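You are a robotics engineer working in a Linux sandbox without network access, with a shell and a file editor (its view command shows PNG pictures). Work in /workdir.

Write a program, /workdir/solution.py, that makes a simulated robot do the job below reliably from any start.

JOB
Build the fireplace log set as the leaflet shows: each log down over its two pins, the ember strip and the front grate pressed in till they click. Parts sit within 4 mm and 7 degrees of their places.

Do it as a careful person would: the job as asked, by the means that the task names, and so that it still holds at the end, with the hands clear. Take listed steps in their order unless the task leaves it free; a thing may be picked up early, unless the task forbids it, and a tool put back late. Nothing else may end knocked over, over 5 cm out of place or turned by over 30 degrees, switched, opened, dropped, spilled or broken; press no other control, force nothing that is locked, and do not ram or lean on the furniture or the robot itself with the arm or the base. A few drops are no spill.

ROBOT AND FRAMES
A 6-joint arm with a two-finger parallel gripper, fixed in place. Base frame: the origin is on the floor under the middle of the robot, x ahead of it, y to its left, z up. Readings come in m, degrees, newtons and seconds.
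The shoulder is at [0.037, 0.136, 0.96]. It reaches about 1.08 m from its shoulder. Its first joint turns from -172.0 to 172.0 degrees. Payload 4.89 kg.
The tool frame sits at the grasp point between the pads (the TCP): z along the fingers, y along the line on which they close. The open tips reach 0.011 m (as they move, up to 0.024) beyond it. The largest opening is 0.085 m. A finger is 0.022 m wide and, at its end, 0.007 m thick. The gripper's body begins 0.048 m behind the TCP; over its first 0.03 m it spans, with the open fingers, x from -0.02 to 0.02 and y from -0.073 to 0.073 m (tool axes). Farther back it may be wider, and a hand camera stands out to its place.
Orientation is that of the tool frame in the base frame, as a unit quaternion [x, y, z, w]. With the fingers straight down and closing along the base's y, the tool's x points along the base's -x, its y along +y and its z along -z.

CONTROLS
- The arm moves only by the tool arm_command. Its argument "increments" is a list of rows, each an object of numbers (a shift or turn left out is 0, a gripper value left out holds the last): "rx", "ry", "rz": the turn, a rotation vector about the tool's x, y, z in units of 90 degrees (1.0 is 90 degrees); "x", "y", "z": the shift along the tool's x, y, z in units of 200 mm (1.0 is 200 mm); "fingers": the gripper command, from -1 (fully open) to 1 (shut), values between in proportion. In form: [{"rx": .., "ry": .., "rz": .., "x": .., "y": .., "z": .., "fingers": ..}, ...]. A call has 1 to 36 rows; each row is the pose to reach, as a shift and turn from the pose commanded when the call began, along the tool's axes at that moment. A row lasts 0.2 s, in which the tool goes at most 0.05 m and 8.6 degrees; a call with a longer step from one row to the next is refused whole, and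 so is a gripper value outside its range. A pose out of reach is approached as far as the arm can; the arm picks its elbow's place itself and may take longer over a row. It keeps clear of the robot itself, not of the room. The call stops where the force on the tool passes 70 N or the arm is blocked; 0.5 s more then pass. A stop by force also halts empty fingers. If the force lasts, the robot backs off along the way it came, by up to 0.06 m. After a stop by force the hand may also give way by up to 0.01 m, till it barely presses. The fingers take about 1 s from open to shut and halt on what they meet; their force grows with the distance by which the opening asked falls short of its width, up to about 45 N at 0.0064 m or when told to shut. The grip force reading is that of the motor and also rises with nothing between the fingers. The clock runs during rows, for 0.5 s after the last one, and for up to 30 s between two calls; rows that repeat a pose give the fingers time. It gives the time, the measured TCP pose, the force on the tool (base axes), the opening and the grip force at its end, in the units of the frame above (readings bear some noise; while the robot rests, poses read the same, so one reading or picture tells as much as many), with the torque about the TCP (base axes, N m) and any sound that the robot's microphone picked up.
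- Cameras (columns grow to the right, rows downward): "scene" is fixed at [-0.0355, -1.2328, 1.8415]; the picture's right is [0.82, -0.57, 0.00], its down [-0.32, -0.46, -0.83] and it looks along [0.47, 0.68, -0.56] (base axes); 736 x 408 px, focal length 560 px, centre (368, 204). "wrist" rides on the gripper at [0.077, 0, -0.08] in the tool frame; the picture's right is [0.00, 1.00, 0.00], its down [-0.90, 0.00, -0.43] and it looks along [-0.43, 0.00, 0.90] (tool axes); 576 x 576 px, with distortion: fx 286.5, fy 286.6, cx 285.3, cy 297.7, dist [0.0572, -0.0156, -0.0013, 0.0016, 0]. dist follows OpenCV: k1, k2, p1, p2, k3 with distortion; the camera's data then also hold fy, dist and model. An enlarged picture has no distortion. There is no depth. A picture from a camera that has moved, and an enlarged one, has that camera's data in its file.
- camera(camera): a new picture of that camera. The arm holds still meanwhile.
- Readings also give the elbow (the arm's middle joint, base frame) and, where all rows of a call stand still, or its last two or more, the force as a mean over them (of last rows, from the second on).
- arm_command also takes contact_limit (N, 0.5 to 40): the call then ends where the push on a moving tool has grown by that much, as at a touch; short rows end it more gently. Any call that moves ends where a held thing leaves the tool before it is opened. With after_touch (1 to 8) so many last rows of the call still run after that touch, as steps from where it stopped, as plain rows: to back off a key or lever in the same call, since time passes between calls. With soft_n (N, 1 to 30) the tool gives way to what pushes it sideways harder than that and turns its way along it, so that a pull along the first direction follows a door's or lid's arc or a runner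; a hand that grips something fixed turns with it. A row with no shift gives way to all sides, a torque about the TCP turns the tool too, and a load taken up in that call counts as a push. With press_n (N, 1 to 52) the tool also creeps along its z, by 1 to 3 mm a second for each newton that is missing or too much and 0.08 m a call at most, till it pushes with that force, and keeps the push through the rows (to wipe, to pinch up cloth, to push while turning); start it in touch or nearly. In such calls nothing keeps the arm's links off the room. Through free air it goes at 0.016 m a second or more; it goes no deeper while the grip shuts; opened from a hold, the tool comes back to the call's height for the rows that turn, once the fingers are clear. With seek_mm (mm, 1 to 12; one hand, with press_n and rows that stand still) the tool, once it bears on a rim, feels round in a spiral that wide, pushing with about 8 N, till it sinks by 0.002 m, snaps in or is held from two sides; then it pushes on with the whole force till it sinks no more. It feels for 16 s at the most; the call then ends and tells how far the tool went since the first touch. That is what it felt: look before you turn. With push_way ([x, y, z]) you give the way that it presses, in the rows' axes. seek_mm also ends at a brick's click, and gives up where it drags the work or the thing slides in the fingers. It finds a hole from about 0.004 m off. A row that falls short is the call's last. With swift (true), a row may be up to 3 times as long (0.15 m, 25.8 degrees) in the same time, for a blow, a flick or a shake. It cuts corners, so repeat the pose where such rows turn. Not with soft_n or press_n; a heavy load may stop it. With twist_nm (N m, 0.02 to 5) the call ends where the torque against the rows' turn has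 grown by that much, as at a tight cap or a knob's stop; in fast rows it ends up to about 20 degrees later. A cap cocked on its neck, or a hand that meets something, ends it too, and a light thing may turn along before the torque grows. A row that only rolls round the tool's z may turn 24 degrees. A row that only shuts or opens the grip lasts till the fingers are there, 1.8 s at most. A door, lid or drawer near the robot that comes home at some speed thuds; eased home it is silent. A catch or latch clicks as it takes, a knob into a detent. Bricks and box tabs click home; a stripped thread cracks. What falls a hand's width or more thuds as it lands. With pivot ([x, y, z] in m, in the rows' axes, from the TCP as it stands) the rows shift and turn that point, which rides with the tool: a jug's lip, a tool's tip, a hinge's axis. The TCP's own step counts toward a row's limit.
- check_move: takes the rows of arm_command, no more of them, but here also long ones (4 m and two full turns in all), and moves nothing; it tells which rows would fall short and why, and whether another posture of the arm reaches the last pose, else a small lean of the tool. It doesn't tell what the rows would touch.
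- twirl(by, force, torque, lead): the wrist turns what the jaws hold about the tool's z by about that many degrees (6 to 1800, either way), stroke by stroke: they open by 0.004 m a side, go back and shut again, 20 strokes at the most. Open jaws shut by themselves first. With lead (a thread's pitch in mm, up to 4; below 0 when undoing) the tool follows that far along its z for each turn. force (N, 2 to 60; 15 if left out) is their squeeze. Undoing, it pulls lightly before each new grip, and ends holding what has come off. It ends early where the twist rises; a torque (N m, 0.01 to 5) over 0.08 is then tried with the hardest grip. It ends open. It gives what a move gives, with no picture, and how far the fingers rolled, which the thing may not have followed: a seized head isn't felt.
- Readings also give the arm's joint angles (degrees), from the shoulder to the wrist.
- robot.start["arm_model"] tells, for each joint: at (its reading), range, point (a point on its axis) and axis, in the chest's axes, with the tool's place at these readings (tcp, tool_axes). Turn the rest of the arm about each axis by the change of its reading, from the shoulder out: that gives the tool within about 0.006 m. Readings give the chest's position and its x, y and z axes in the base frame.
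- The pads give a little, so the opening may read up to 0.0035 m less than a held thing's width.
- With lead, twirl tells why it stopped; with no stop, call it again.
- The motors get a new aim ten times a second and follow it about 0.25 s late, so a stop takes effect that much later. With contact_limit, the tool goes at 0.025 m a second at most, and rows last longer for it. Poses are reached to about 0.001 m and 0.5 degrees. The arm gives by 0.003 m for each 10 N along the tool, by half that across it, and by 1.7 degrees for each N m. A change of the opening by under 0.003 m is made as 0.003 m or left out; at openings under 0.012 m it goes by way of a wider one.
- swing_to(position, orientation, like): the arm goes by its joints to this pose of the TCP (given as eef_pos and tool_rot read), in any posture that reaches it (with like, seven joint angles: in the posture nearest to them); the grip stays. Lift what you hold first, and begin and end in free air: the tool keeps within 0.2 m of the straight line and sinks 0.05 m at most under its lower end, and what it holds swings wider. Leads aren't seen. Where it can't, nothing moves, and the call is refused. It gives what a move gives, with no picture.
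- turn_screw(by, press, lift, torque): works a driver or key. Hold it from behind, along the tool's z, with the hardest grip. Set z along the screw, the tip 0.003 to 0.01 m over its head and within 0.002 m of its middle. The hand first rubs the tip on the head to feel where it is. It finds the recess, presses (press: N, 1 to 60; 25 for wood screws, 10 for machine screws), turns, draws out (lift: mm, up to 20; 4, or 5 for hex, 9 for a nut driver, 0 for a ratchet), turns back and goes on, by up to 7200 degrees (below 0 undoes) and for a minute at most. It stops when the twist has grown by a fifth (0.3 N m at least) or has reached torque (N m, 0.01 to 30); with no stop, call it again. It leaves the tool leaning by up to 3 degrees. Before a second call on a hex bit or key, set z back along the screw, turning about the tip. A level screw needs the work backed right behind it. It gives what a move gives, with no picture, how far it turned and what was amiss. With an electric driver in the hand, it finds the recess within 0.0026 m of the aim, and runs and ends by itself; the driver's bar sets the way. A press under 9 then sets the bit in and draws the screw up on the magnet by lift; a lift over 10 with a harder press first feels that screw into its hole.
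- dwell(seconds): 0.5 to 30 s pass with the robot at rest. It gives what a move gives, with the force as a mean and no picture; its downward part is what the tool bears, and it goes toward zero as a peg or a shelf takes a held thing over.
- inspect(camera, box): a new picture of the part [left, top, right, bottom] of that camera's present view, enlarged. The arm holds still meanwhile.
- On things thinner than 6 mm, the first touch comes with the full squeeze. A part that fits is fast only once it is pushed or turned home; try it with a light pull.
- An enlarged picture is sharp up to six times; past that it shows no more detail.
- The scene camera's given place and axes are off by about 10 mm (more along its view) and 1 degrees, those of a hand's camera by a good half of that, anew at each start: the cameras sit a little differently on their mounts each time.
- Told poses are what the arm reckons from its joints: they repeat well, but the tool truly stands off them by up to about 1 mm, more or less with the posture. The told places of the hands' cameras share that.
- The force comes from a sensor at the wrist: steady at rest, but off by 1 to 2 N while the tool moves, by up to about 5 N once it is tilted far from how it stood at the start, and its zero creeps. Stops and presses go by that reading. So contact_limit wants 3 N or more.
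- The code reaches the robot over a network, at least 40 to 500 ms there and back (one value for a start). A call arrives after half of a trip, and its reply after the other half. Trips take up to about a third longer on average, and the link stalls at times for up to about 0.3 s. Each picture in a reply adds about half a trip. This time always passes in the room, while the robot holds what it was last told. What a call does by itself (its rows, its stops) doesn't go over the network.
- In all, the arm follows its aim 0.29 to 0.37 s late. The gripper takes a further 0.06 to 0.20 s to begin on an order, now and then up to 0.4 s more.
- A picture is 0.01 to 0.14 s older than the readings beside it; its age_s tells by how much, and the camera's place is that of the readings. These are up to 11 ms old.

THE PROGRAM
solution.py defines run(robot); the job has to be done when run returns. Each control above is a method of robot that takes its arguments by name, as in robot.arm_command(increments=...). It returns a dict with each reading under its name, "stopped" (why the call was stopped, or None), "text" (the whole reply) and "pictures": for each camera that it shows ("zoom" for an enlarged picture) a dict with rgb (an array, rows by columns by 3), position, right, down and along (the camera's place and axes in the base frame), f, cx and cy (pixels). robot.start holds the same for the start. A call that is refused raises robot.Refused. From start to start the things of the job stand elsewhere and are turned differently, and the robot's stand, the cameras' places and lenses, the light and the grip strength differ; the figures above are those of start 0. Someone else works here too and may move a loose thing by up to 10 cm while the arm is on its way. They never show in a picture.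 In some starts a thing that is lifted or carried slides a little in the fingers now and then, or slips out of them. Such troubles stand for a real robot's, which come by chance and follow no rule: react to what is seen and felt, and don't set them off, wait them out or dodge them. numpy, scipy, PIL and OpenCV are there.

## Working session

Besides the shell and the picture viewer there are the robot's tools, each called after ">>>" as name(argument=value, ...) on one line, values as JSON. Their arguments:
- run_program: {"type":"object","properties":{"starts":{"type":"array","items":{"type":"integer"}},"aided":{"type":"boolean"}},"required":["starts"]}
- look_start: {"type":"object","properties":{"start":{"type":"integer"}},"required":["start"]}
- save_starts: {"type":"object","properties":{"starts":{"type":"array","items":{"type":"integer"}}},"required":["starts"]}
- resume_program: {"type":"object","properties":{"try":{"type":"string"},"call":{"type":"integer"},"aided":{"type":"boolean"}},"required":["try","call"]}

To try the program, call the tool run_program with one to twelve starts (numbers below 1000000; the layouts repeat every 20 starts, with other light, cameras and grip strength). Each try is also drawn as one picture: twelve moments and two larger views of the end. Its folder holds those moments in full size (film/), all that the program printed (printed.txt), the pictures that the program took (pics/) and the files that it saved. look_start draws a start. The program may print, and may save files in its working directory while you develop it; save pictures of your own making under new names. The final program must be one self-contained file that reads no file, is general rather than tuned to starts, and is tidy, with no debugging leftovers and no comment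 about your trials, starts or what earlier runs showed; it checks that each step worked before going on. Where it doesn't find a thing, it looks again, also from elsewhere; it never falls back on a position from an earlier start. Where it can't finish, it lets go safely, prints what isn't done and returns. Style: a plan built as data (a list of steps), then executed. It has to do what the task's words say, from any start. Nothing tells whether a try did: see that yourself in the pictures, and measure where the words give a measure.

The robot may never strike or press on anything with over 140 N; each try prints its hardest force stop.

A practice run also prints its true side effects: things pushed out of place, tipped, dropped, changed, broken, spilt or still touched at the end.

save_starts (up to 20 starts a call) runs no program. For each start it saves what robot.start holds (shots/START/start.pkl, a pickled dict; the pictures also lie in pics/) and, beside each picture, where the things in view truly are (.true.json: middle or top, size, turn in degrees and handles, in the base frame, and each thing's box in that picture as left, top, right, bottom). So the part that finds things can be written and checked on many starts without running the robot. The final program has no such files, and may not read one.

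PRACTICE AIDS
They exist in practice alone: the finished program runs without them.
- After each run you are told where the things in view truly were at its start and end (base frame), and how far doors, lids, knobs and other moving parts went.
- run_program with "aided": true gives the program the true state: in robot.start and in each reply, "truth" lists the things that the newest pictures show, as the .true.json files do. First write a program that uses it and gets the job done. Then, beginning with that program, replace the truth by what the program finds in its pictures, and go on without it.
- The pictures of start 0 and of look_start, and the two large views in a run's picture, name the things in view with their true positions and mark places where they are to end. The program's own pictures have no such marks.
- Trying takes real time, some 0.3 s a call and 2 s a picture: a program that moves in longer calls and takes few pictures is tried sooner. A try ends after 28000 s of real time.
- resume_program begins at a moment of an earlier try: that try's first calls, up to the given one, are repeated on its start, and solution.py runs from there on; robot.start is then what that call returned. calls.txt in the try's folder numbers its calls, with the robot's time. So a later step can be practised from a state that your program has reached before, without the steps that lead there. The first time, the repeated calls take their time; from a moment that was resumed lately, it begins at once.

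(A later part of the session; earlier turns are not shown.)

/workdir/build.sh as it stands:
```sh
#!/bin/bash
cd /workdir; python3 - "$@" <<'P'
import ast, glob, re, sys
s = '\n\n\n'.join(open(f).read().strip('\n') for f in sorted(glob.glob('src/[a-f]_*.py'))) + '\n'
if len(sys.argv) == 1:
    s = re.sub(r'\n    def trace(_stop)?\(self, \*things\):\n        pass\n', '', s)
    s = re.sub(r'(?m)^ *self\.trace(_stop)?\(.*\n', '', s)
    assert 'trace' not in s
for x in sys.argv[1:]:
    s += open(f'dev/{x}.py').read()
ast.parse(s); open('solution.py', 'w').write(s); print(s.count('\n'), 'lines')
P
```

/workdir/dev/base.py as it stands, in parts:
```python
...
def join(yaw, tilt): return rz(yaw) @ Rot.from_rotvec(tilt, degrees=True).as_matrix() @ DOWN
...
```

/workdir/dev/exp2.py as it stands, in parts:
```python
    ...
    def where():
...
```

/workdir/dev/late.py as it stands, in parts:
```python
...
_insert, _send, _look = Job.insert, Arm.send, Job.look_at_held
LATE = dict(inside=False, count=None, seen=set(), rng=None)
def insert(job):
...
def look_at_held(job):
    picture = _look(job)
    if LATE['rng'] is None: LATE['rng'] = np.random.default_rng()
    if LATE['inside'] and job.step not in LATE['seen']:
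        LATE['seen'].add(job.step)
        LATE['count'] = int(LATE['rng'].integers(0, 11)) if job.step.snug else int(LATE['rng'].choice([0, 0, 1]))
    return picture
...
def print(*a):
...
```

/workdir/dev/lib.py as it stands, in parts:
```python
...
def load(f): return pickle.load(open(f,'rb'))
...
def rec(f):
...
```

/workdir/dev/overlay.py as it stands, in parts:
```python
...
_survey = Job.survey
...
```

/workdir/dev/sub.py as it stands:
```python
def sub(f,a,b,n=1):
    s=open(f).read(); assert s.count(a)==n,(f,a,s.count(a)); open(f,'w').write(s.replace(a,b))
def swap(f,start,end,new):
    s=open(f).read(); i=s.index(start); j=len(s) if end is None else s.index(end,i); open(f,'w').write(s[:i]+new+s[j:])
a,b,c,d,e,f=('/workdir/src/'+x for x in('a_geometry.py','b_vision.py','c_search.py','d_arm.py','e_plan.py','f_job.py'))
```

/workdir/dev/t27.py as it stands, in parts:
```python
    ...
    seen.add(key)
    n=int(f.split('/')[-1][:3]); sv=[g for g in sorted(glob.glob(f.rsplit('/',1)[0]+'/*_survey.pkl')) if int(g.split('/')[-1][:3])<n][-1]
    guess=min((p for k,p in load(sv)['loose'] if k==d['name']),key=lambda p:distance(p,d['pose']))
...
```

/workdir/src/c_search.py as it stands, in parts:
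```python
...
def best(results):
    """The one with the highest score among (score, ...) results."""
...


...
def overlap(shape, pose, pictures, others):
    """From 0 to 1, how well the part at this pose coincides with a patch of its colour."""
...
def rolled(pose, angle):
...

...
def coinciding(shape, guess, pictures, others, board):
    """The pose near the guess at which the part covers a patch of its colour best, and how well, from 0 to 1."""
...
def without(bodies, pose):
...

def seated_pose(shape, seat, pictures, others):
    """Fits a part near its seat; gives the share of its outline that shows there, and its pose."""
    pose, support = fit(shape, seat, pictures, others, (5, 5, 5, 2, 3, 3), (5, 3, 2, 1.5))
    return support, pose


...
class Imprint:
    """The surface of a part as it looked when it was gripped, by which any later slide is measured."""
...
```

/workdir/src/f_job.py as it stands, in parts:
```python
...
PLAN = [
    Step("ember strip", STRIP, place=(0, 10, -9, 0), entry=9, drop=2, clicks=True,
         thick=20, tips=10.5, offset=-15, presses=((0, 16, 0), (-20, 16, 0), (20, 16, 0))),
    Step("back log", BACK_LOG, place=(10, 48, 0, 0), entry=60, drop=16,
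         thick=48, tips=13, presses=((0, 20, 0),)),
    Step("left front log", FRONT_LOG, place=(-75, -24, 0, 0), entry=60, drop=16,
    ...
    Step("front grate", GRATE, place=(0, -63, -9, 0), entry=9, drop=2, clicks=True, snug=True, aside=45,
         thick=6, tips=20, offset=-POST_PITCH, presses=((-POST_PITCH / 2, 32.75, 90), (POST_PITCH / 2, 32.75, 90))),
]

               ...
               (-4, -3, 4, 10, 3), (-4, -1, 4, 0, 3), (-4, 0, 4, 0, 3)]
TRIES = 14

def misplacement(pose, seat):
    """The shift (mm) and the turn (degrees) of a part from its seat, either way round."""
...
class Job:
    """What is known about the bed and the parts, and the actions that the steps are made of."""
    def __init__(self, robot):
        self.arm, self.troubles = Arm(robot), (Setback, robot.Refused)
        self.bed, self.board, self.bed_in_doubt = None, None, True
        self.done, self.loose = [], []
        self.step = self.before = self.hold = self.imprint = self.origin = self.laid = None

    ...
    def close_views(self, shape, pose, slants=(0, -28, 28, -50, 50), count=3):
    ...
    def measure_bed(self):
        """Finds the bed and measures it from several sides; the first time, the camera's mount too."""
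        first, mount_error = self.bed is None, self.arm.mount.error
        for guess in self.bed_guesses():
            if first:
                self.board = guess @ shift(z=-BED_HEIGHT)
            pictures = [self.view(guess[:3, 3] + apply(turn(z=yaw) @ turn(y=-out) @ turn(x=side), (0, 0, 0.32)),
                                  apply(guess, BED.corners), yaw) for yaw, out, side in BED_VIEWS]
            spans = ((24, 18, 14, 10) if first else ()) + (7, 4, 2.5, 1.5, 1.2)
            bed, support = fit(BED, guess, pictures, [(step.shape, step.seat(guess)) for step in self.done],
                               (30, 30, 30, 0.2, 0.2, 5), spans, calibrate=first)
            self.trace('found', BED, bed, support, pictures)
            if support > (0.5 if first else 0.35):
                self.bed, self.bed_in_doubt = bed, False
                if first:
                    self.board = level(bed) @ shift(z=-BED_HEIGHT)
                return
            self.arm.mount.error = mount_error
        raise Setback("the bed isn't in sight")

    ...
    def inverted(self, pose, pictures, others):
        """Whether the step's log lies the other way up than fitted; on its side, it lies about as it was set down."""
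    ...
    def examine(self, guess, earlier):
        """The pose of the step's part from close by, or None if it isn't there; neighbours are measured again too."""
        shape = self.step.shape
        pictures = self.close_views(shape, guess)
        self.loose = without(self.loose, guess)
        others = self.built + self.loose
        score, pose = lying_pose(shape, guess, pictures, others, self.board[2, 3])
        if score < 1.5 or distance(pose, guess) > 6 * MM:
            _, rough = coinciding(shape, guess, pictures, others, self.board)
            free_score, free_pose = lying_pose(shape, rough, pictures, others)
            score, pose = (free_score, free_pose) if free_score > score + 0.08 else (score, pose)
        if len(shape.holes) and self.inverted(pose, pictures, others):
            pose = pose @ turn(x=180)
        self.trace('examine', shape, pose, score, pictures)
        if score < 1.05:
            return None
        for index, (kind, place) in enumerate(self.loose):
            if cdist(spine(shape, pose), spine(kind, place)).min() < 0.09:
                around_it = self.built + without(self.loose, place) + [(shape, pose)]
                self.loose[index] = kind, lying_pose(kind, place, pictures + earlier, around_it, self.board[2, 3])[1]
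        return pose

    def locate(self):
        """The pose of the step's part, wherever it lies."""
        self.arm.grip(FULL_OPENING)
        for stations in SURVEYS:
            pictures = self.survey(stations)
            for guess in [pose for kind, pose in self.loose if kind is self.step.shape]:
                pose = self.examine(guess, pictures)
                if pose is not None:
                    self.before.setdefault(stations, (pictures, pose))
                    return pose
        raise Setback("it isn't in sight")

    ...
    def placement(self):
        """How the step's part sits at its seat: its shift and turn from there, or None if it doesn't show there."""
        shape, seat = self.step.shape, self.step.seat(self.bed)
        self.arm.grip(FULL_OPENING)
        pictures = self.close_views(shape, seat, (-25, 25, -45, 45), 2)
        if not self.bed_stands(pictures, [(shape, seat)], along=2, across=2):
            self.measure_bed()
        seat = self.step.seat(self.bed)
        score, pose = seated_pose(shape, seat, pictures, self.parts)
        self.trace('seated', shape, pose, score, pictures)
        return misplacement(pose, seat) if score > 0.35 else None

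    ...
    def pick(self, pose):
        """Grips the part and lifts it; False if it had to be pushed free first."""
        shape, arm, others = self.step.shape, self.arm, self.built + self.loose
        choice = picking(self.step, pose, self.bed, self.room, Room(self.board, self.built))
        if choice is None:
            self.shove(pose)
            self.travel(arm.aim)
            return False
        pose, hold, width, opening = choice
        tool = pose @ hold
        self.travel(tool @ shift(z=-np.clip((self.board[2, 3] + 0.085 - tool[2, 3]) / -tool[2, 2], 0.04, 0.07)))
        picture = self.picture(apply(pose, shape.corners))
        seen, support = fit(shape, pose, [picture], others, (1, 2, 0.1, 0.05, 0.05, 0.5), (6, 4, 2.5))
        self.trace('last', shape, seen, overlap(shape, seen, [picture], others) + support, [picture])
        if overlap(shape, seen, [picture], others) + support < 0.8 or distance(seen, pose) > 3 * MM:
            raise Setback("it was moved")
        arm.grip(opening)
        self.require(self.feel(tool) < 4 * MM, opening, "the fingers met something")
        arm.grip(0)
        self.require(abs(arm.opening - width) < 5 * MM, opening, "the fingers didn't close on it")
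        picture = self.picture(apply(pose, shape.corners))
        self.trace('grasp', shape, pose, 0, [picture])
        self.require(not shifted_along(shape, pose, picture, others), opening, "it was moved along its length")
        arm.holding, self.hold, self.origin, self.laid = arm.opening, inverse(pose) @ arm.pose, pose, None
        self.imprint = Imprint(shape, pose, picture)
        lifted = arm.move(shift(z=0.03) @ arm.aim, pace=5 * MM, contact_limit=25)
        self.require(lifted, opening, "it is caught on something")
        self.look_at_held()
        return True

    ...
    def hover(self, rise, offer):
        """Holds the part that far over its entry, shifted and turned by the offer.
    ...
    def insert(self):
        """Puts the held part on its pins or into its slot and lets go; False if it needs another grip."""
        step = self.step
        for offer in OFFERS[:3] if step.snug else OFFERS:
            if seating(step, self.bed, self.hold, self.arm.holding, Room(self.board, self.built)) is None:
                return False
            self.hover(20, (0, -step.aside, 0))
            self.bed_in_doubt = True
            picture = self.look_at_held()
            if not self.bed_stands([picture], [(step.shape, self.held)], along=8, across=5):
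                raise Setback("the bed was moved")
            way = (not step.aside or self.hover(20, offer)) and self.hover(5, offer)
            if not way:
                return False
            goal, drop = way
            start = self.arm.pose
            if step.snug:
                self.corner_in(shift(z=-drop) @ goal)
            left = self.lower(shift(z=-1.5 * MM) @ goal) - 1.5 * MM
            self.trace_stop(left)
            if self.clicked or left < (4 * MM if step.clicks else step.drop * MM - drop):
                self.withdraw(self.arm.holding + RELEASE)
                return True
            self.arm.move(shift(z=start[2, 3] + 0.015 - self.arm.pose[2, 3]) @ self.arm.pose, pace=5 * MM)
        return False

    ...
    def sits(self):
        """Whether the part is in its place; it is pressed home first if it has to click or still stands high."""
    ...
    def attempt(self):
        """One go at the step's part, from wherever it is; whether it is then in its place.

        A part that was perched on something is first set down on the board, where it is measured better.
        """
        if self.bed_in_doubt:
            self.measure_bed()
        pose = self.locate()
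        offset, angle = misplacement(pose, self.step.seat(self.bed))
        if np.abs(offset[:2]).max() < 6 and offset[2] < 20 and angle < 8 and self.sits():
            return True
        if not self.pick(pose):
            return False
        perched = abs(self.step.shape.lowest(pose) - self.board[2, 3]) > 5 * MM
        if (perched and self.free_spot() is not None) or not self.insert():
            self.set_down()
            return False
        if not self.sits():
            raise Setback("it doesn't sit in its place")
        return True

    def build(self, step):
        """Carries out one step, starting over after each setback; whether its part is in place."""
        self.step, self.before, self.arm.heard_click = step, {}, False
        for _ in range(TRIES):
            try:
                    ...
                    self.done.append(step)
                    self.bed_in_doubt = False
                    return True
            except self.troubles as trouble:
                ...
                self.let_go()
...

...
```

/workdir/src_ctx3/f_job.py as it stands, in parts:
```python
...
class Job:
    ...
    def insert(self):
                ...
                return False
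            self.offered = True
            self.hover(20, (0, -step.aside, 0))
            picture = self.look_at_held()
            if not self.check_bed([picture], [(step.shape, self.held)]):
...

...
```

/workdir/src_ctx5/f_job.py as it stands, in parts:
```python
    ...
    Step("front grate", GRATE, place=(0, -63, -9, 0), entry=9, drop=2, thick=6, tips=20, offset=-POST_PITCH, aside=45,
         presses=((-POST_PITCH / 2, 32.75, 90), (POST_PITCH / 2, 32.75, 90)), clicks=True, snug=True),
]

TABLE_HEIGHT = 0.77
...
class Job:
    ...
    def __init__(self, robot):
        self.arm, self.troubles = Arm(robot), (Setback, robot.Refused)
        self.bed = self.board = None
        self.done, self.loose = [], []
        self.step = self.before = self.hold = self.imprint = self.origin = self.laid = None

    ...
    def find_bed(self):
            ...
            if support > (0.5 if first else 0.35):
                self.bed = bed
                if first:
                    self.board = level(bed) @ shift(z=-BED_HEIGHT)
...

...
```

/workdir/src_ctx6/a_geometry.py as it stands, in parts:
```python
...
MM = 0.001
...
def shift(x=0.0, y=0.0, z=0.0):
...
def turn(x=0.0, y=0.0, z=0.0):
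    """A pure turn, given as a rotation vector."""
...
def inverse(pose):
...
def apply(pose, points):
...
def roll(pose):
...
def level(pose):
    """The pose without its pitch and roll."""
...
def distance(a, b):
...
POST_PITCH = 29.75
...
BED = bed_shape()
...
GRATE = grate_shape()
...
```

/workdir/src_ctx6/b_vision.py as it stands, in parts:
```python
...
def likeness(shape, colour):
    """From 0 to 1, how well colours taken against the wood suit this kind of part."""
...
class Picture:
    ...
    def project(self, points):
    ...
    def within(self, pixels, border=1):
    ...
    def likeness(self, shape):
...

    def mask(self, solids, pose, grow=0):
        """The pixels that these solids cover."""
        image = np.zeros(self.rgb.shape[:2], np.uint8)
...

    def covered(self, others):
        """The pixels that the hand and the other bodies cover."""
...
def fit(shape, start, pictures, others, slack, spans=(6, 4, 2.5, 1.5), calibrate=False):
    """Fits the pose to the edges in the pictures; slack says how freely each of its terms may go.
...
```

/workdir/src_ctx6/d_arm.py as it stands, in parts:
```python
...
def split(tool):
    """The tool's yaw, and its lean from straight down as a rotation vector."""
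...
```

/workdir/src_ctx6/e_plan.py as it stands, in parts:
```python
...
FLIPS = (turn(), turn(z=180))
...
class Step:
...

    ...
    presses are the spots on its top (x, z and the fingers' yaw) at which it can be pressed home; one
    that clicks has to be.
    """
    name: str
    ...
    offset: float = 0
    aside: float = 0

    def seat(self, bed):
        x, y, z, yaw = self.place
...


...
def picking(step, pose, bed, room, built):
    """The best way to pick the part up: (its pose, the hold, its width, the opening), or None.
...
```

View /workdir/pics/m.png

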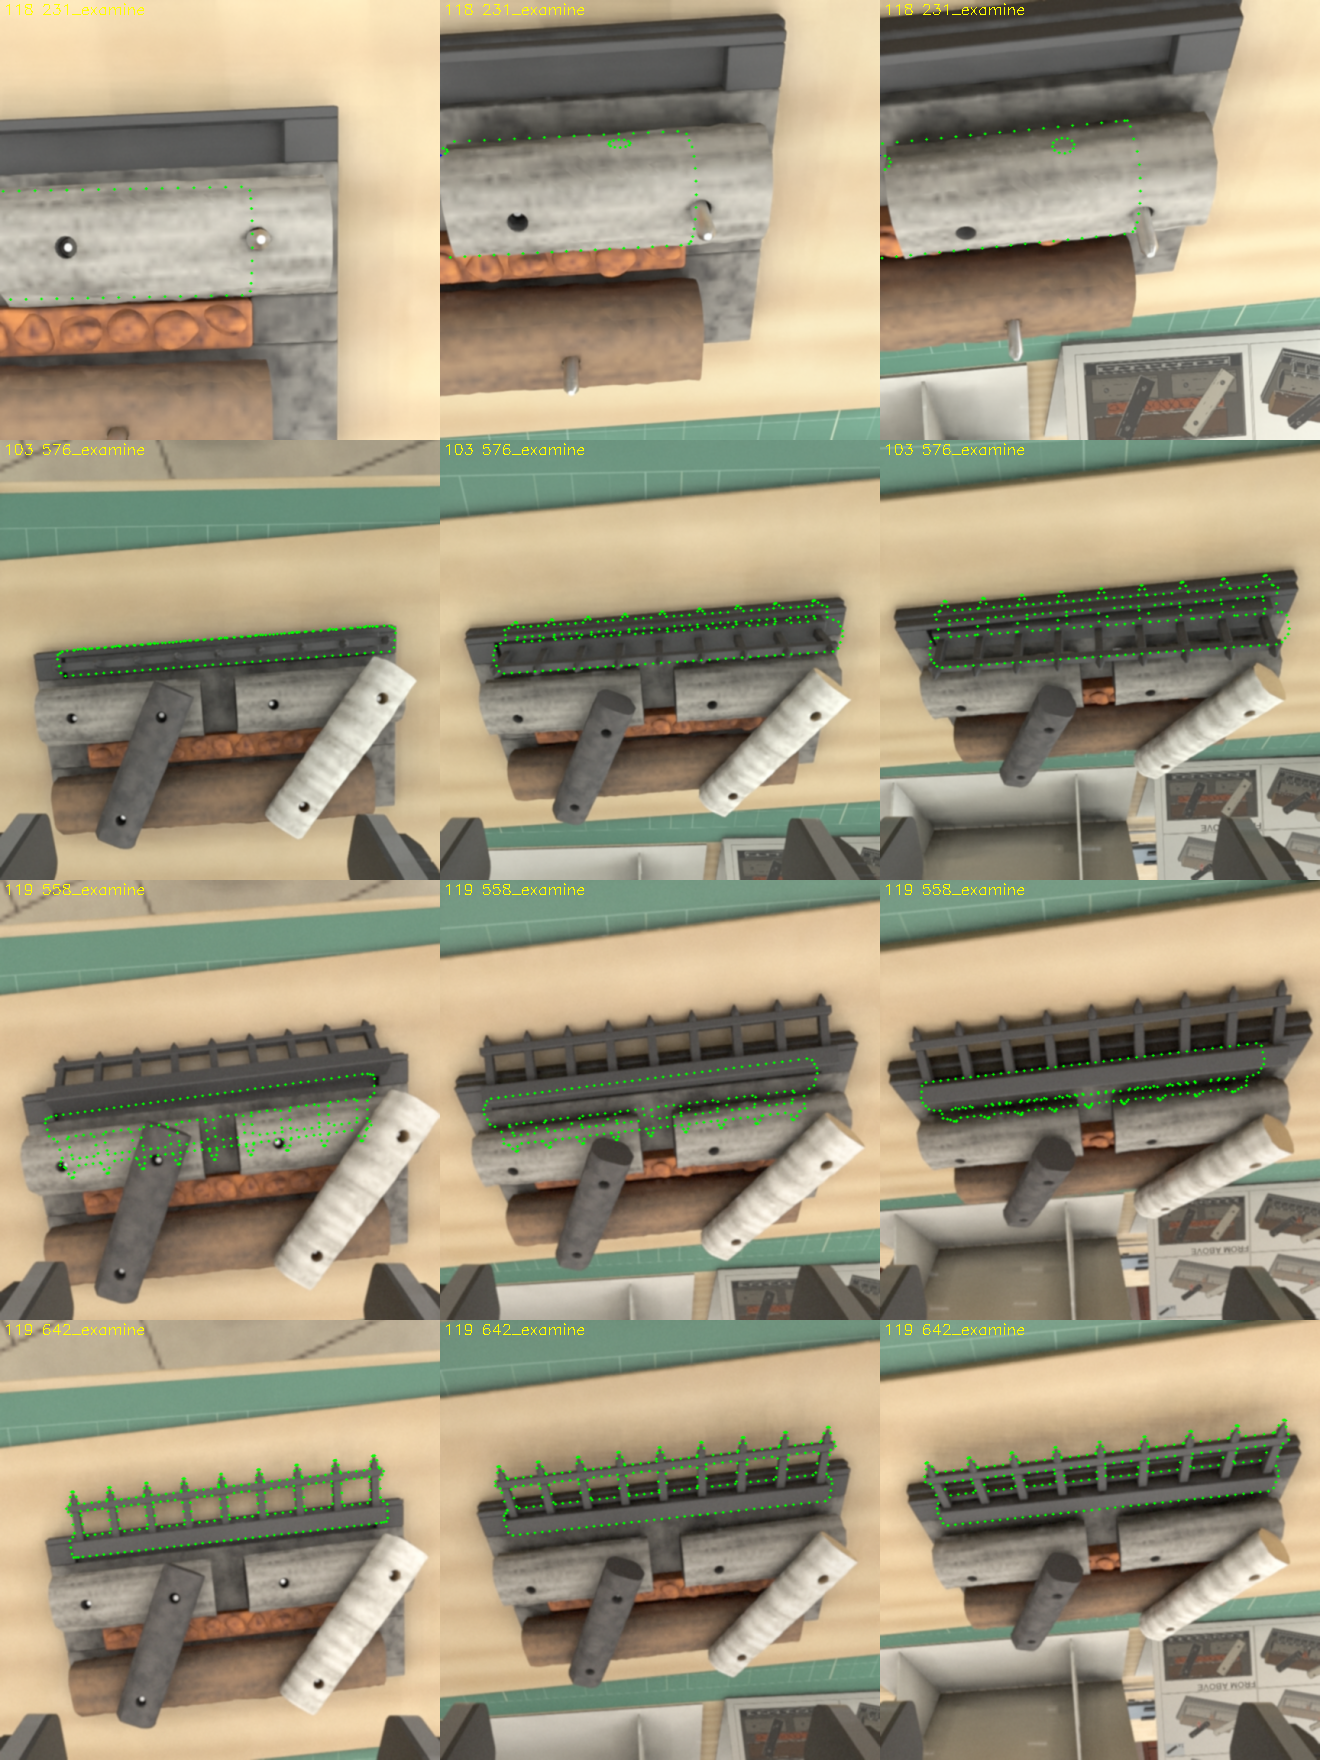

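```bash
cd /workdir/dev && nproc && cat > t21.py <<'P'
from lib import *
from multiprocessing import Pool
def one(f):
    d=rec(f); k=len(d['built'])-1; out=[]
    if d['name']=='log bed': return out
    parts=d['built'][1:]
    s,p=seated_pose(d['shape'],PLAN[k].seat(d['bed']),d['P'],parts); out.append(('full',PLAN[k].name,s,0))
    for j in range(k+1,6):
        seat=PLAN[j].seat(d['bed'])
        if not all(P.within(P.project(apply(seat,PLAN[j].shape.corners))).mean()>.8 for P in d['P']): continue
        s,p=seated_pose(PLAN[j].shape,seat,d['P'],parts+[(d['shape'],d['pose'])]); m=misplacement(p,seat)
        out.append(('empty',PLAN[j].name,s,np.abs(m[0]).max()))
    return out
cv2.setNumThreads(1)
R=sum(Pool(4).map(one,sorted(glob.glob('../runs/03[2-48]_*/*_seated.pkl'))),[])
for key in sorted({r[:2] for r in R}):
    s=np.array([r[2] for r in R if r[:2]==key]); print(key,len(s),'min %.2f median %.2f max %.2f'%(s.min(),np.median(s),s.max()))
P
OMP_NUM_THREADS=1 python3 t21.py
cat > t22.py <<'P'
from lib import *
for f in sorted(glob.glob('../runs/0[23]*/*_examine.pkl')):
    d=load(f)
    if d['name']!='front grate' or not d['pictures'][-1]['truth']: continue
    t=[t for t in d['pictures'][-1]['truth'] if t['name']=='front grate']
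    if not t: continue
    c=apply(inverse(d['bed']),t[0]['centre'])/MM
    if abs(c[0])<200 and abs(c[1])<135: print(f[8:],c.round(),t[0]['tilt'], end=' | ')
P
python3 t22.py
```

```text
2
('empty', 'charred log') 25 min 0.17 median 0.22 max 0.28
('empty', 'right front log') 18 min 0.21 median 0.29 max 0.34
('full', 'back log') 25 min 0.65 median 0.73 max 0.91
('full', 'birch log') 23 min 0.74 median 0.82 max 0.86
('full', 'charred log') 23 min 0.82 median 0.87 max 0.93
('full', 'left front log') 24 min 0.67 median 0.76 max 0.84
('full', 'right front log') 23 min 0.68 median 0.78 max 0.84
023_start62/336_examine.pkl [   1. -109.    6.] 0 | 028_start116/508_examine.pkl [ 112. -129.  -14.] 98 | 028_start116/538_examine.pkl [ 100. -130.    6.] 0 | 028_start117/501_examine.pkl [ 141. -132.  -13.] 98 | 028_start117/531_examine.pkl [ 120. -131.    7.] 0 | 030_start101/788_examine.pkl [  33. -125.  -13.] 98 | 030_start101/811_examine.pkl [ 152. -113.  -13.] 98 | 030_start111/603_examine.pkl [  73. -127.  -13.] 98 | 030_start111/625_examine.pkl [ 152. -116.  -13.] 98 | 034_start109/966_examine.pkl [  29. -125.  -13.] 98 | 034_start109/989_examine.pkl [ 149. -114.  -13.] 98 | 034_start117/708_examine.pkl [  29. -129.  -13.] 98 | 034_start117/730_examine.pkl [  68. -126.  -13.] 98 | 034_start117/752_examine.pkl [ 148. -119.  -13.] 98 | 038_start102/496_examine.pkl [  -4. -108.    7.] 0 | 038_start103/576_examine.pkl [ -4. -62.  23.] 2 | 038_start103/599_examine.pkl [ -4. -62.  23.] 2 | 038_start103/611_examine.pkl [ -4. -62.  23.] 2 | 038_start103/630_examine.pkl [-31. -63.  24.] 2 | 038_start103/654_examine.pkl [-31. -64.  24.] 2 | 038_start119/558_examine.pkl [ -2. -86.  -2.] 129 | 038_start119/570_examine.pkl [ -2. -86.  -2.] 129 | 038_start119/582_examine.pkl [ -2. -86.  -2.]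 129 | 038_start119/594_examine.pkl [ -2. -86.  -2.] 129 | 038_start119/606_examine.pkl [ -2. -86.  -2.] 129 | 038_start119/618_examine.pkl [ -2. -86.  -2.] 129 | 038_start119/642_examine.pkl [ -2. -84.   6.] 90 | 038_start119/660_examine.pkl [ -2. -84.   6.] 90 | 038_start313/595_examine.pkl [ -5. -80.   7.] 90 | 038_start313/623_examine.pkl [-199. -115.    7.] 0 | 
```

```bash
cd /workdir/dev && cat > t23.py <<'P'
from lib import *
from multiprocessing import Pool
import os
def apart(p, shape, others, cap):
    alike=np.any([p.mask(k.bulk,at,2) for k,at in others if k is BED or k.colour is shape.colour],axis=0)
    for k,at in others:
        if k is not BED and k.colour is not shape.colour: alike&=~p.mask(k.bulk,at)
    q=copy.copy(p); q.likenesses={shape:np.where(alike,np.minimum(p.likeness(shape),cap),p.likeness(shape))}; return q
def err(d,pose):
    t=[t for t in d['P'][-1].raw['truth'] if t['name']=='front grate'][0]
    c=apply(pose,(GRATE.corners.min(0)+GRATE.corners.max(0))/2)
    return np.linalg.norm(c-t['centre'])/MM, abs(abs(roll(pose))-t['tilt'])
def one(n):
    f=f'../runs/{n}_examine.pkl'; d=rec(f); k=int(n.split('/')[1])
    sv=[g for g in sorted(glob.glob(os.path.dirname(f)+'/*_survey.pkl')) if int(os.path.basename(g).split('_')[0])<k]
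    guess=[p for nm,p in load(max(sv,key=lambda g:int(os.path.basename(g).split('_')[0])))['loose'] if nm=='front grate'][0]
    board=level(d['bed'])@shift(z=-.02); others=d['built']; t0=time.time()
    P=[apart(p,GRATE,others,0.4) for p in d['P']]
    out='%s guess %.0f/%.0f old %.0f/%.0f'%(n,*err(d,guess),*err(d,d['pose']))
    res=[]
    for a in (0,50,-50,98,-98,135,-135):
        mid=shift(z=.017)
        sc,r=coinciding(GRATE,rolled(guess@mid,a)@inverse(mid),P,others,board)
        p,sup=fit(GRATE,r,P,others,(30,30,15,5,10,10),(10,7,4,2.5,1.5))
        res.append((overlap(GRATE,p,P,others)+sup,sup,sc,*err(d,p),*err(d,r)))
    res.sort(reverse=True)
    out+=' new '+' '.join('[%.2f s%.2f c%.2f e%.0f/%.0f]'%r[:5] for r in res[:2])+' minerr [%.2f s%.2f c%.2f e%.0f/%.0f]'%min(res,key=lambda r:r[3]+r[4])[:5]
    seat=PLAN[6].seat(d['bed']); res=[]
    for y,z,a in((0,5,0),(0,10,0),(-3,9,90),(-9,10,129)):
        for fl in FLIPS[:1]:
            p,sup=fit(GRATE,seat@shift(0,y*MM,z*MM)@turn(x=a),P,others,(10,5,5,5,3,3),(7,4,2.5,1.5))
            res.append((overlap(GRATE,p,P,others)+sup,sup,*err(d,p)))
    return out+' prior [%.2f s%.2f e%.0f/%.0f] %.0fs'%(*max(res),time.time()-t0)
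cv2.setNumThreads(1)
N=['038_start103/576','038_start103/611','038_start103/630','038_start119/558','038_start119/582','038_start119/618','038_start119/642','038_start119/660','038_start313/595','038_start102/496','034_start109/966']
print('\n'.join(Pool(2).map(one,N)).replace('_start',':'))
P
OMP_NUM_THREADS=1 timeout 570 python3 t23.py
```

```text
038:103/576 guess 13/141 old 18/162 new [1.08 s0.36 c0.73 e39/163] [0.99 s0.35 c0.65 e40/117] minerr [0.97 s0.25 c0.72 e23/14] prior [0.88 s0.41 e7/3] 12s
038:103/611 guess 37/168 old 25/174 new [1.10 s0.44 c0.66 e52/113] [1.08 s0.32 c0.76 e34/158] minerr [0.95 s0.21 c0.73 e24/23] prior [0.92 s0.46 e6/4] 14s
038:103/630 guess 70/1 old 8/4 new [1.12 s0.38 c0.75 e55/162] [1.07 s0.33 c0.75 e31/155] minerr [0.98 s0.24 c0.74 e25/23] prior [0.90 s0.42 e32/1] 14s
038:119/558 guess 35/119 old 51/31 new [0.95 s0.36 c0.59 e57/10] [0.83 s0.30 c0.52 e50/10] minerr [0.76 s0.24 c0.53 e35/11] prior [1.10 s0.55 e0/2] 14s
038:119/582 guess 28/116 old 40/127 new [0.84 s0.25 c0.59 e48/36] [0.84 s0.25 c0.59 e65/34] minerr [0.70 s0.21 c0.51 e37/32] prior [1.13 s0.59 e0/1] 12s
038:119/618 guess 41/126 old 33/120 new [0.86 s0.27 c0.58 e50/89] [0.81 s0.24 c0.57 e55/7] minerr [0.73 s0.21 c0.51 e52/6] prior [1.11 s0.57 e0/2] 13s
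038:119/642 guess 40/69 old 1/2 new [0.94 s0.36 c0.58 e53/57] [0.89 s0.33 c0.57 e42/75] minerr [0.66 s0.19 c0.47 e49/38] prior [1.10 s0.61 e0/0] 11s
038:119/660 guess 51/69 old 22/54 new [0.91 s0.34 c0.57 e58/47] [0.91 s0.33 c0.58 e57/51] minerr [0.65 s0.16 c0.51 e49/22] prior [1.08 s0.59 e1/0] 15s
038:313/595 guess 48/69 old 1/5 new [1.03 s0.54 c0.47 e30/3] [0.73 s0.30 c0.44 e18/56] minerr [0.73 s0.29 c0.44 e10/9] prior [1.13 s0.59 e1/2] 17s
038:102/496 guess 3/5 old 1/0 new [1.72 s0.81 c0.92 e1/0] [1.43 s0.55 c0.76 e22/179] minerr [1.72 s0.81 c0.92 e1/0] prior [0.95 s0.51 e48/1] 15s
034:109/966 guess 30/91 old 1/0 new [1.48 s0.65 c0.83 e1/2] [1.35 s0.54 c0.74 e1/9] minerr [1.48 s0.65 c0.83 e1/2] prior [0.85 s0.40 e78/93] 17s
```

```bash
cd /workdir/dev && grep -n "bed_in_doubt" ../src/f_job.py && sed -n '/    def examine/,/    def look_at_held/p' ../src/f_job.py | grep -n trace; python3 - <<'P'
from sub import *
sub(b, '''    def mask(self, solids, pose, grow=0):
''', '''    def apart(self, shape, others):
        """This picture, with the part's colour counted as doubtful where one of the other bodies may have it."""
        picture, like = copy.copy(self), self.likeness(shape)
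        picture.likenesses = {shape: np.where(self.covered(others), np.minimum(like, 0.4), like)}
        return picture

    def mask(self, solids, pose, grow=0):
''')
sub(c, '''def seated_pose(shape, seat, pictures, others):
''', '''def landed_pose(shape, start, pictures, others):
    """Fits a part near a pose in which it is likely to have landed, and scores it with a bonus for that."""
    pose, support = fit(shape, start, pictures, others, (10, 5, 5, 5, 3, 3), (7, 4, 2.5, 1.5))
    return overlap(shape, pose, pictures, others) + support + 0.3, pose


def seated_pose(shape, seat, pictures, others):
''')
sub(e, '''    that clicks has to be.
''', '''    that clicks has to be. landings are the ways (y, z and roll, from its seat) in which a part that
    hardly shows against the bed comes to rest if it slips over its slot.
''')
sub(e, '''    aside: float = 0
''', '''    aside: float = 0
    landings: tuple = ()
''')
sub(f, '''presses=((-POST_PITCH / 2, 32.75, 90), (POST_PITCH / 2, 32.75, 90))),
''', '''presses=((-POST_PITCH / 2, 32.75, 90), (POST_PITCH / 2, 32.75, 90)),
         landings=((0, 3, 0), (0, 9, 0), (-3, 9, 90), (-9, 10, 129))),
''')
sub(f, 'TRIES = 14', 'TRIES = 20')
sub(f, '''        self.bed, self.board, self.bed_in_doubt = None, None, True
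        self.done, self.loose = [], []
''', '''        self.bed = self.board = None
        self.done, self.loose, self.offered = [], [], False
''')
sub(f, '''                self.bed, self.bed_in_doubt = bed, False
''', '''                self.bed = bed
''')
sub(f, '''            self.hover(20, (0, -step.aside, 0))
            self.bed_in_doubt = True
''', '''            self.offered = True
            self.hover(20, (0, -step.aside, 0))
''')
sub(f, '''                    self.bed_in_doubt = False
''', '')
sub(f, '''        self.step, self.before, self.arm.heard_click = step, {}, False
''', '''        self.step, self.before, self.offered, self.arm.heard_click = step, {}, False, False
''')
sub(f, '''        A part that was perched on something is first set down on the board, where it is measured better.
        """
        if self.bed_in_doubt:
            self.measure_bed()
''', '''        A part that was lost after it was offered to the bed may have pushed the bed or fallen into place.
        One that was perched on something is first set down on the board, where it is measured better.
        """
        if self.bed is None or self.offered:
            self.measure_bed()
        if self.offered and not self.step.clicks and self.sits():
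            return True
''')
sub(f, '''        self.imprint = Imprint(shape, pose, picture)
''', '''        self.imprint, self.offered = Imprint(shape, pose, picture), False
''')
sub(f, 'if score > 0.35 else None', 'if score > 0.5 else None')
sub(f, '''        shape = self.step.shape
        pictures = self.close_views(shape, guess)
        self.loose = without(self.loose, guess)
        others = self.built + self.loose
''', '''        shape, seat = self.step.shape, self.step.seat(self.bed)
        pictures = self.close_views(shape, guess)
        self.loose = without(self.loose, guess)
        others = self.built + self.loose
        landings = [seat @ shift(0, y * MM, z * MM) @ turn(x=angle) for y, z, angle in self.step.landings
                    if self.offered and distance(guess, seat) < 0.09]
        if landings:
            pictures = [picture.apart(shape, others) for picture in pictures]
''')
sub(f, '''        if len(shape.holes) and self.inverted(pose, pictures, others):
''', '''        score, pose = best([(score, pose), *(landed_pose(shape, start, pictures, others) for start in landings)])
        if len(shape.holes) and self.inverted(pose, pictures, others):
''')
sub(f, '''            for guess in [pose for kind, pose in self.loose if kind is self.step.shape]:
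''', '''            guesses = [pose for kind, pose in self.loose if kind is self.step.shape]
            if self.offered and self.step.landings and not guesses:
                guesses = [self.step.seat(self.bed)]
            for guess in guesses:
''')
sub('late.py', '''    if LATE['inside'] and job.step not in LATE['seen']:
        LATE['seen'].add(job.step)
''', '''    if LATE['inside'] and LATE['seen'].count(job.step) < (4 if job.step.snug else 1):
        LATE['seen'].append(job.step); LATE['fails'] = 0
''')
sub('late.py', "seen=set(), rng=None)", "seen=[], rng=None)\nTRIES = 40")
P
cat > t24.py <<'P'
from lib import *
from multiprocessing import Pool
import os
def one(n):
    f=f'../runs/{n}_examine.pkl'; d=rec(f); k=int(n.split('/')[1])
    sv=[g for g in glob.glob(os.path.dirname(f)+'/*_survey.pkl') if int(os.path.basename(g).split('_')[0])<k]
    guess=[p for nm,p in load(max(sv,key=lambda g:int(os.path.basename(g).split('_')[0])))['loose'] if nm=='front grate'][0]
    j=Job.__new__(Job); j.bed=d['bed']; j.board=level(j.bed)@shift(z=-.02); j.done=PLAN[:6]; j.loose=[]; j.step=PLAN[6]; j.offered=True; j.laid=None
    j.close_views=lambda *a: d['P']; S=[]; j.trace=lambda *a: S.append(a[3])
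    pose=j.examine(guess,[])
    if pose is None: return n+' none %s'%S
    t=[t for t in d['P'][-1].raw['truth'] if t['name']=='front grate'][0]
    c=apply(pose,(GRATE.corners.min(0)+GRATE.corners.max(0))/2)
    pk=picking(j.step,pose,j.bed,j.room,j.room)
    return '%s %.2f err %s roll %.0f/%s pick %s'%(n,S[0],(apply(inverse(j.bed),c)-apply(inverse(j.bed),t['centre'])).round(3)/MM,roll(pose),t['tilt'],pk is not None)
cv2.setNumThreads(1)
N=sys.argv[1:] or ['038_start103/576','038_start103/599','038_start103/611','038_start119/558','038_start119/618','038_start119/642','038_start119/660','038_start313/595','038_start102/496','034_start109/966','034_start117/708','030_start101/788']
print('\n'.join(Pool(2).map(one,N)).replace('_start',':'))
P
OMP_NUM_THREADS=1 timeout 570 python3 t24.py; grep -A1 "^642 " ../runs/038_start119/dev.txt | cut -c1-150
```

```text
47:        self.bed, self.board, self.bed_in_doubt = None, None, True
131:                self.bed, self.bed_in_doubt = bed, False
348:            self.bed_in_doubt = True
417:        if self.bed_in_doubt:
440:                    self.bed_in_doubt = False
14:        self.trace('examine', shape, pose, score, pictures)
038:103/576 1.11 err [ 1. -5.  4.] roll -5/2 pick True
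038:103/599 1.10 err [ 1. -5.  4.] roll -2/2 pick True
038:103/611 1.14 err [ 1. -4.  4.] roll -6/2 pick True
038:119/558 1.40 err [-0.  0. -0.] roll 127/129 pick True
038:119/618 1.41 err [-0.  0. -0.] roll 127/129 pick True
038:119/642 1.40 err [-0. -0. -0.] roll 90/90 pick True
038:119/660 1.38 err [ 0. -1. -0.] roll 90/90 pick True
038:313/595 1.43 err [ 1. -1.  1.] roll 92/90 pick True
038:102/496 1.70 err [ 1. -0. -1.] roll 0/0 pick True
034:109/966 1.49 err [ 0. -1. -0.] roll 98/98 pick False
034:117/708 1.37 err [ 1.  0. -1.] roll 98/98 pick False
030:101/788 1.32 err [-1. -0. -0.] roll 98/98 pick False
642 1149s examine front grate 1.49 [ -2.4 -67.1   7. ] h-0.0 p0.9 r92.5  | err [-0.6  0.  -0. ] -0.4 tilt 90
645 1156s last front grate 1.22 [ -2.4 -70.6   7. ] h-0.1 p0.9 r92.5  | err [-4.1 -0.1 -0.1] -0.4 tilt 90
```

```bash
cd /workdir/dev && python3 - <<'P'
from sub import *
sub(c, '(10, 5, 5, 5, 3, 3), (7, 4, 2.5, 1.5))', '(10, 5, 5, 5, 3, 3), (4, 2.5, 1.5))')
sub(f, '''        if overlap(shape, seen, [picture], others) + support < 0.8 or distance(seen, pose) > 3 * MM:
''', '''        leeway = (6 if self.offered else 3) * MM
        if overlap(shape, seen, [picture], others) + support < 0.8 or distance(seen, pose) > leeway:
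''')
P
OMP_NUM_THREADS=1 timeout 570 python3 t24.py 038_start103/576 038_start103/599 038_start103/611 038_start119/558 038_start119/642 038_start313/595; cd .. && ./build.sh overlay late
```

```text
038:103/576 1.17 err [ 1. -2.  3.] roll 0/2 pick True
038:103/599 1.17 err [ 1. -1.  3.] roll 1/2 pick True
038:103/611 1.20 err [ 1. -1.  3.] roll 0/2 pick True
038:119/558 1.40 err [-0.  0. -0.] roll 127/129 pick True
038:119/642 1.36 err [ 0. -1.  1.] roll 88/90 pick True
038:313/595 1.38 err [ 1. -1.  1.] roll 90/90 pick True
1742 lines
```

>>> run_program(starts=[103,118,119,101], aided=true)

```text
start 103: the program ran to its end; ended at 2041 s after 1143 calls; force stops 0; side effects: none; picture: runs/039_start103/film.png
truly, at the start (base frame, m): log bed middle [0.828, -0.022, 0.79], turned -86.0 degrees; back log middle [0.806, 0.327, 0.77], turned 4.0 degrees; front log middle [0.736, 0.238, 0.77], turned 4.0 degrees; front log middle [0.892, 0.237, 0.77], turned 4.0 degrees; birch log middle [0.871, -0.235, 0.764], turned 4.0 degrees; charred log middle [0.816, -0.309, 0.764], turned 4.0 degrees; ember strip middle [0.706, -0.03, 0.763], turned -86.0 degrees; front grate middle [0.85, -0.377, 0.776], turned 4.0 degrees
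truly, at the end (base frame, m): log bed middle [0.83, -0.023, 0.79], turned -86.0 degrees; back log middle [0.879, -0.029, 0.79], turned -87.0 degrees; front log middle [0.81, -0.099, 0.79], turned -86.0 degrees; front log middle [0.802, 0.05, 0.79], turned -86.0 degrees; birch log middle [0.838, 0.06, 0.824], turned -34.0 degrees; charred log middle [0.845, -0.079, 0.824], turned -22.0 degrees; ember strip middle [0.84, -0.022, 0.774], turned -86.0 degrees; front grate middle [0.775, -0.026, 0.794], turned -87.0 degrees; plywood board middle [0.829, -0.022, 0.746], turned -86.0 degrees; log set leaflet middle [1.129, 0.267, 0.873], turned -91.0 degrees
right front log: the fingers didn't close on it
right front log: the fingers met something
front grate: it slipped out of the fingers
front grate: there is no way to grip it
front grate: there is no way to grip it
front grate: the fingers met something
front grate: it isn't in sight
front grate: it isn't in sight
front grate: it isn't in sight
front grate: it isn't in sight
front grate: it isn't in sight
front grate: the fingers met something
front grate: the fingers met something
gave up

start 118: the program ran to its end; ended at 2022 s after 1128 calls; force stops 0; side effects: none; picture: runs/039_start118/film.png
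truly, at the start (base frame, m): log bed middle [0.771, -0.127, 0.79], turned -89.0 degrees; back log middle [0.762, 0.223, 0.77], turned 1.0 degrees; front log middle [0.69, 0.136, 0.77], turned 1.0 degrees; front log middle [0.845, 0.13, 0.77], turned 1.0 degrees; birch log middle [0.807, -0.341, 0.764], turned 1.0 degrees; charred log middle [0.749, -0.412, 0.764], turned 1.0 degrees; ember strip middle [0.649, -0.13, 0.763], turned -89.0 degrees; front grate middle [0.78, -0.482, 0.776], turned 1.0 degrees; plywood board middle [0.771, -0.127, 0.746], turned -89.0 degrees
truly, at the end (base frame, m): log bed middle [0.771, -0.127, 0.79], turned -89.0 degrees; back log middle [0.82, -0.136, 0.79], turned -89.0 degrees; front log middle [0.748, -0.202, 0.79], turned -89.0 degrees; front log middle [0.745, -0.052, 0.79], turned -89.0 degrees; birch log middle [0.781, -0.044, 0.824], turned -36.0 degrees; charred log middle [0.784, -0.184, 0.824], turned -24.0 degrees; ember strip middle [0.781, -0.127, 0.774], turned -89.0 degrees; front grate middle [0.708, -0.125, 0.791], turned -88.0 degrees; plywood board middle [0.771, -0.127, 0.746], turned -89.0 degrees; log set leaflet middle [1.069, 0.17, 0.873], turned -93.0 degrees
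right front log: it was moved along its length
right front log: it was moved along its length
right front log: it was moved along its length
front grate: there is no way to grip it
front grate: there is no way to grip it
front grate: there is no way to grip it
front grate: there is no way to grip it
front grate: there is no way to grip it
front grate: there is no way to grip it
gave up

start 119: the program ran to its end; ended at 876 s after 495 calls; force stops 0; side effects: none; picture: runs/039_start119/film.png
truly, at the start (base frame, m): log bed middle [0.821, -0.103, 0.79], turned -87.0 degrees; back log middle [0.805, 0.246, 0.77], turned 3.0 degrees; front log middle [0.734, 0.158, 0.77], turned 3.0 degrees; front log middle [0.889, 0.155, 0.77], turned 3.0 degrees; birch log middle [0.86, -0.317, 0.764], turned 3.0 degrees; charred log middle [0.804, -0.389, 0.764], turned 3.0 degrees; ember strip middle [0.699, -0.109, 0.763], turned -87.0 degrees; front grate middle [0.837, -0.458, 0.776], turned 3.0 degrees
truly, at the end (base frame, m): log bed middle [0.821, -0.103, 0.79], turned -87.0 degrees; back log middle [0.87, -0.111, 0.79], turned -87.0 degrees; front log middle [0.794, -0.029, 0.79], turned -88.0 degrees; front log middle [0.8, -0.179, 0.79], turned -88.0 degrees; birch log middle [0.829, -0.021, 0.824], turned -35.0 degrees; charred log middle [0.836, -0.16, 0.824], turned -24.0 degrees; ember strip middle [0.831, -0.103, 0.774], turned -87.0 degrees; front grate middle [0.758, -0.106, 0.787], turned -87.0 degrees
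The log set is built.

start 101: the program ran to its end; ended at 1272 s after 713 calls; force stops 0; side effects: none; picture: runs/039_start101/film.png
truly, at the start (base frame, m): log bed middle [0.826, -0.108, 0.79], turned -90.0 degrees; back log middle [0.829, 0.242, 0.77], turned 0.0 degrees; front log middle [0.753, 0.158, 0.77], turned 0.0 degrees; front log middle [0.908, 0.147, 0.77], turned 0.0 degrees; birch log middle [0.854, -0.323, 0.764], turned 0.0 degrees; charred log middle [0.778, -0.399, 0.764], turned 160.0 degrees; ember strip middle [0.704, -0.107, 0.763], turned -90.0 degrees; front grate middle [0.823, -0.463, 0.776], turned 0.0 degrees
truly, at the end (base frame, m): log bed middle [0.826, -0.108, 0.79], turned -90.0 degrees; back log middle [0.874, -0.118, 0.79], turned -90.0 degrees; front log middle [0.801, -0.183, 0.79], turned 90.0 degrees; front log middle [0.802, -0.032, 0.79], turned -90.0 degrees; birch log middle [0.839, -0.026, 0.824], turned -38.0 degrees; charred log middle [0.837, -0.165, 0.824], turned 154.0 degrees; ember strip middle [0.836, -0.108, 0.774], turned -90.0 degrees; front grate middle [0.763, -0.107, 0.787], turned -90.0 degrees
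front grate: the fingers met something
The log set is built.
```

```bash
cd /workdir; for s in 103 118; do echo == $s; grep -B1 -A400 'front grate: dropped' runs/039_start$s/dev.txt | grep "examine\|>>\|shove\|let go\|feel" | sed -E 's/ +/ /g; s/front grate//; s/ F \[.*//' | cut -c1-120 | tail -32; done; echo; grep -A40 'right front log: dropped' runs/039_start118/dev.txt | grep "examine\|>>\|seated" | sed -E 's/ +/ /g' | cut -c1-130 | head -12
```

```text
== 103
704 feel 1.9
712 feel 15.7
726 1276s examine  1.65 [ -1.2 -111.4 -12.8] h-0.3 p-0.0 r-0.0 | err [-1.1 -0.6 -1.5] 0.3 tilt 0
 let go at z 818.4 row 0 of 7
>> : dropped on purpose
777 1372s examine  1.05 [ -0.9 -62.4 9.5] h-0.2 p1.1 r2.2 | err [-8.8 -0.4 3.2] 0.3 tilt 19
781 feel 11.8
787 feel 20.5
>> : the fingers met something
820 1451s examine  0.88 [-354.6 328. -10.2] h-176.0 p0.0 r-0.0 | err [ 0.5 -0.8 -19.6] 0.0 tilt 19
847 1498s examine  1.02 [ -0.1 -62.8 10.5] h-0.1 p1.2 r0.1 | err [-8.4 -1. 4. ] 0.4 tilt 19
>> : it isn't in sight
874 1548s examine  1.04 [ -0.6 -62.7 10. ] h-0.1 p1.3 r0.9 | err [-8.5 -0.6 3.7] 0.5 tilt 19
886 1569s examine  1.03 [ -0.3 -63.2 10.7] h-0.1 p1.2 r-0.7 | err [-8.5 -0.9 4.4] 0.4 tilt 19
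>> : it isn't in sight
913 1617s examine  1.03 [ -0.1 -62.9 10.9] h-0.1 p1.3 r1.9 | err [-8.9 -1.2 4.1] 0.5 tilt 19
925 1636s examine  1.02 [ -0.2 -62.7 10.4] h-0.2 p1.1 r0.9 | err [-8.5 -1.1 3.6] 0.4 tilt 19
>> : it isn't in sight
952 1684s examine  1.03 [ 0.8 -64.1 11.7] h-1.1 p0.1 r3.1 | err [-10.5 -1.9 5.3] -0.6 tilt 19
964 1705s examine  1.02 [ -0.1 -62.7 10.1] h-0.2 p1.2 r0.4 | err [-8.4 -1.2 3.7] 0.4 tilt 19
>> : it isn't in sight
991 1753s examine  1.02 [ -0.2 -63.9 11.5] h-1.1 p0.1 r3.7 | err [-10.6 -0.8 5. ] -0.6 tilt 19
1003 1773s examine  1.02 [ -0.2 -62.8 10.3] h-0.2 p1.1 r0.1 | err [-8.4 -1. 3.8] 0.3 tilt 19
>> : it isn't in sight
1030 1822s examine  1.09 [ -0.7 -64.3 12.2] h-0.6 p0.6 r5.9 | err [-11.7 -0.6 5.4] -0.1 tilt 19
1034 feel 12.5
1040 feel 15.6
>> : the fingers met something
1092 1941s examine  1.05 [ -1.8 -62.8 10.3] h-0.1 p1.2 r2.4 | err [-9.1 0.6 3.8] 0.4 tilt 20
1096 feel 12.1
1102 feel 18.9
>> : the fingers met something
== 118
 let go at z 816.1 row 0 of 3
>> : dropped on purpose
669 1151s examine  1.18 [ -3.6 -63. 2.9] h-0.4 p0.7 r-2.1 | err [ 0.6 0.3 -1.3] -0.8 tilt 2
674 feel 10.6
675 1166s shove  0.00 [ -3.8 -91. 2.9] h-0.4 p0.7 r-2.1 
749 1299s examine  1.16 [ -3.7 -62.5 2.3] h-0.3 p0.8 r-1.4 | err [ 0.5 0.6 -1.7] -0.8 tilt 2
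753 feel 10.6
>> : there is no way to grip it
796 1390s examine  1.17 [ -3.7 -62.7 2.2] h-0.2 p0.6 r-1.2 | err [ 0.2 0.7 -1.9] -0.6 tilt 2
800 feel 10.7
>> : there is no way to grip it
843 1480s examine  1.16 [ -3.9 -62.5 2.7] h-0.3 p0.8 r-1.0 | err [ 0.5 0.8 -1.7] -0.7 tilt 2
847 feel 11.1
>> : there is no way to grip it
890 1570s examine  1.20 [ -3.2 -63. 2.4] h-0.3 p0.8 r-2.5 | err [ 0.4 0.2 -1.8] -0.8 tilt 2
894 feel 11.0
>> : there is no way to grip it
954 1689s examine  1.17 [ -3.9 -62.5 2.5] h-0.4 p0.7 r-1.2 | err [ 0.6 0.6 -2. ] -0.9 tilt 2
958 feel 11.1
>> : there is no way to grip it
1001 1780s examine  1.17 [ -3.4 -62.6 2.6] h-0.2 p0.7 r-0.9 | err [ 0.4 0.3 -1.8] -0.7 tilt 2
1005 feel 10.9
>> : there is no way to grip it
1065 1900s examine  1.20 [ -3.1 -63.1 2.6] h-0.3 p0.8 r-2.2 | err [ 0.4 0.1 -1.8] -0.8 tilt 2
1069 feel 11.0
1070 1914s shove  0.00 [ -3.3 -91.1 2.6] h-0.3 p0.8 r-2.2 

>> right front log: dropped on purpose
269 461s seated front log 0.31 [ 75.3 -26.2 19.9] h0.9 p0.2 r0.1 | err [ -1.8 3.2 -41.1] 0.5 tilt 15
280 479s examine front log 1.14 [ 82.2 -26.8 48.2] h-2.9 p44.6 r-4.7 | err [ -2.2 -3.7 -12.8] -3.3 tilt 15
>> right front log: it was moved along its length
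319 548s seated front log 0.29 [ 75.3 -27.3 19.7] h-0.4 p0.2 r0.1 | err [ -1.9 3.1 -41.2] 0.2 tilt 15
330 565s examine front log 1.13 [ 83.7 -25.1 38.6] h3.4 p45.0 r1.6 | err [ 0.5 -5.2 -22.3] 4.0 tilt 15
>> right front log: it was moved along its length
369 634s seated front log 0.29 [ 75. -26.4 19.2] h0.3 p0.3 r0.2 | err [ -1. 3.5 -41.5] 0.9 tilt 15
380 652s examine front log 1.14 [ 83.4 -25. 42.1] h3.1 p44.5 r7.4 | err [ 0.6 -4.9 -18.5] 3.7 tilt 15
>> right front log: it was moved along its length
419 719s seated front log 0.26 [ 75.7 -27.2 21.7] h-0.5 p0.2 r-0.1 | err [ -0.8 2.6 -39.2] 1.1 tilt 15
430 736s examine front log 1.65 [ 78.1 -26.6 60.7] h-0.9 p14.5 r4.5 | err [-0.1 0.3 -0.2] 0.7 tilt 15
```

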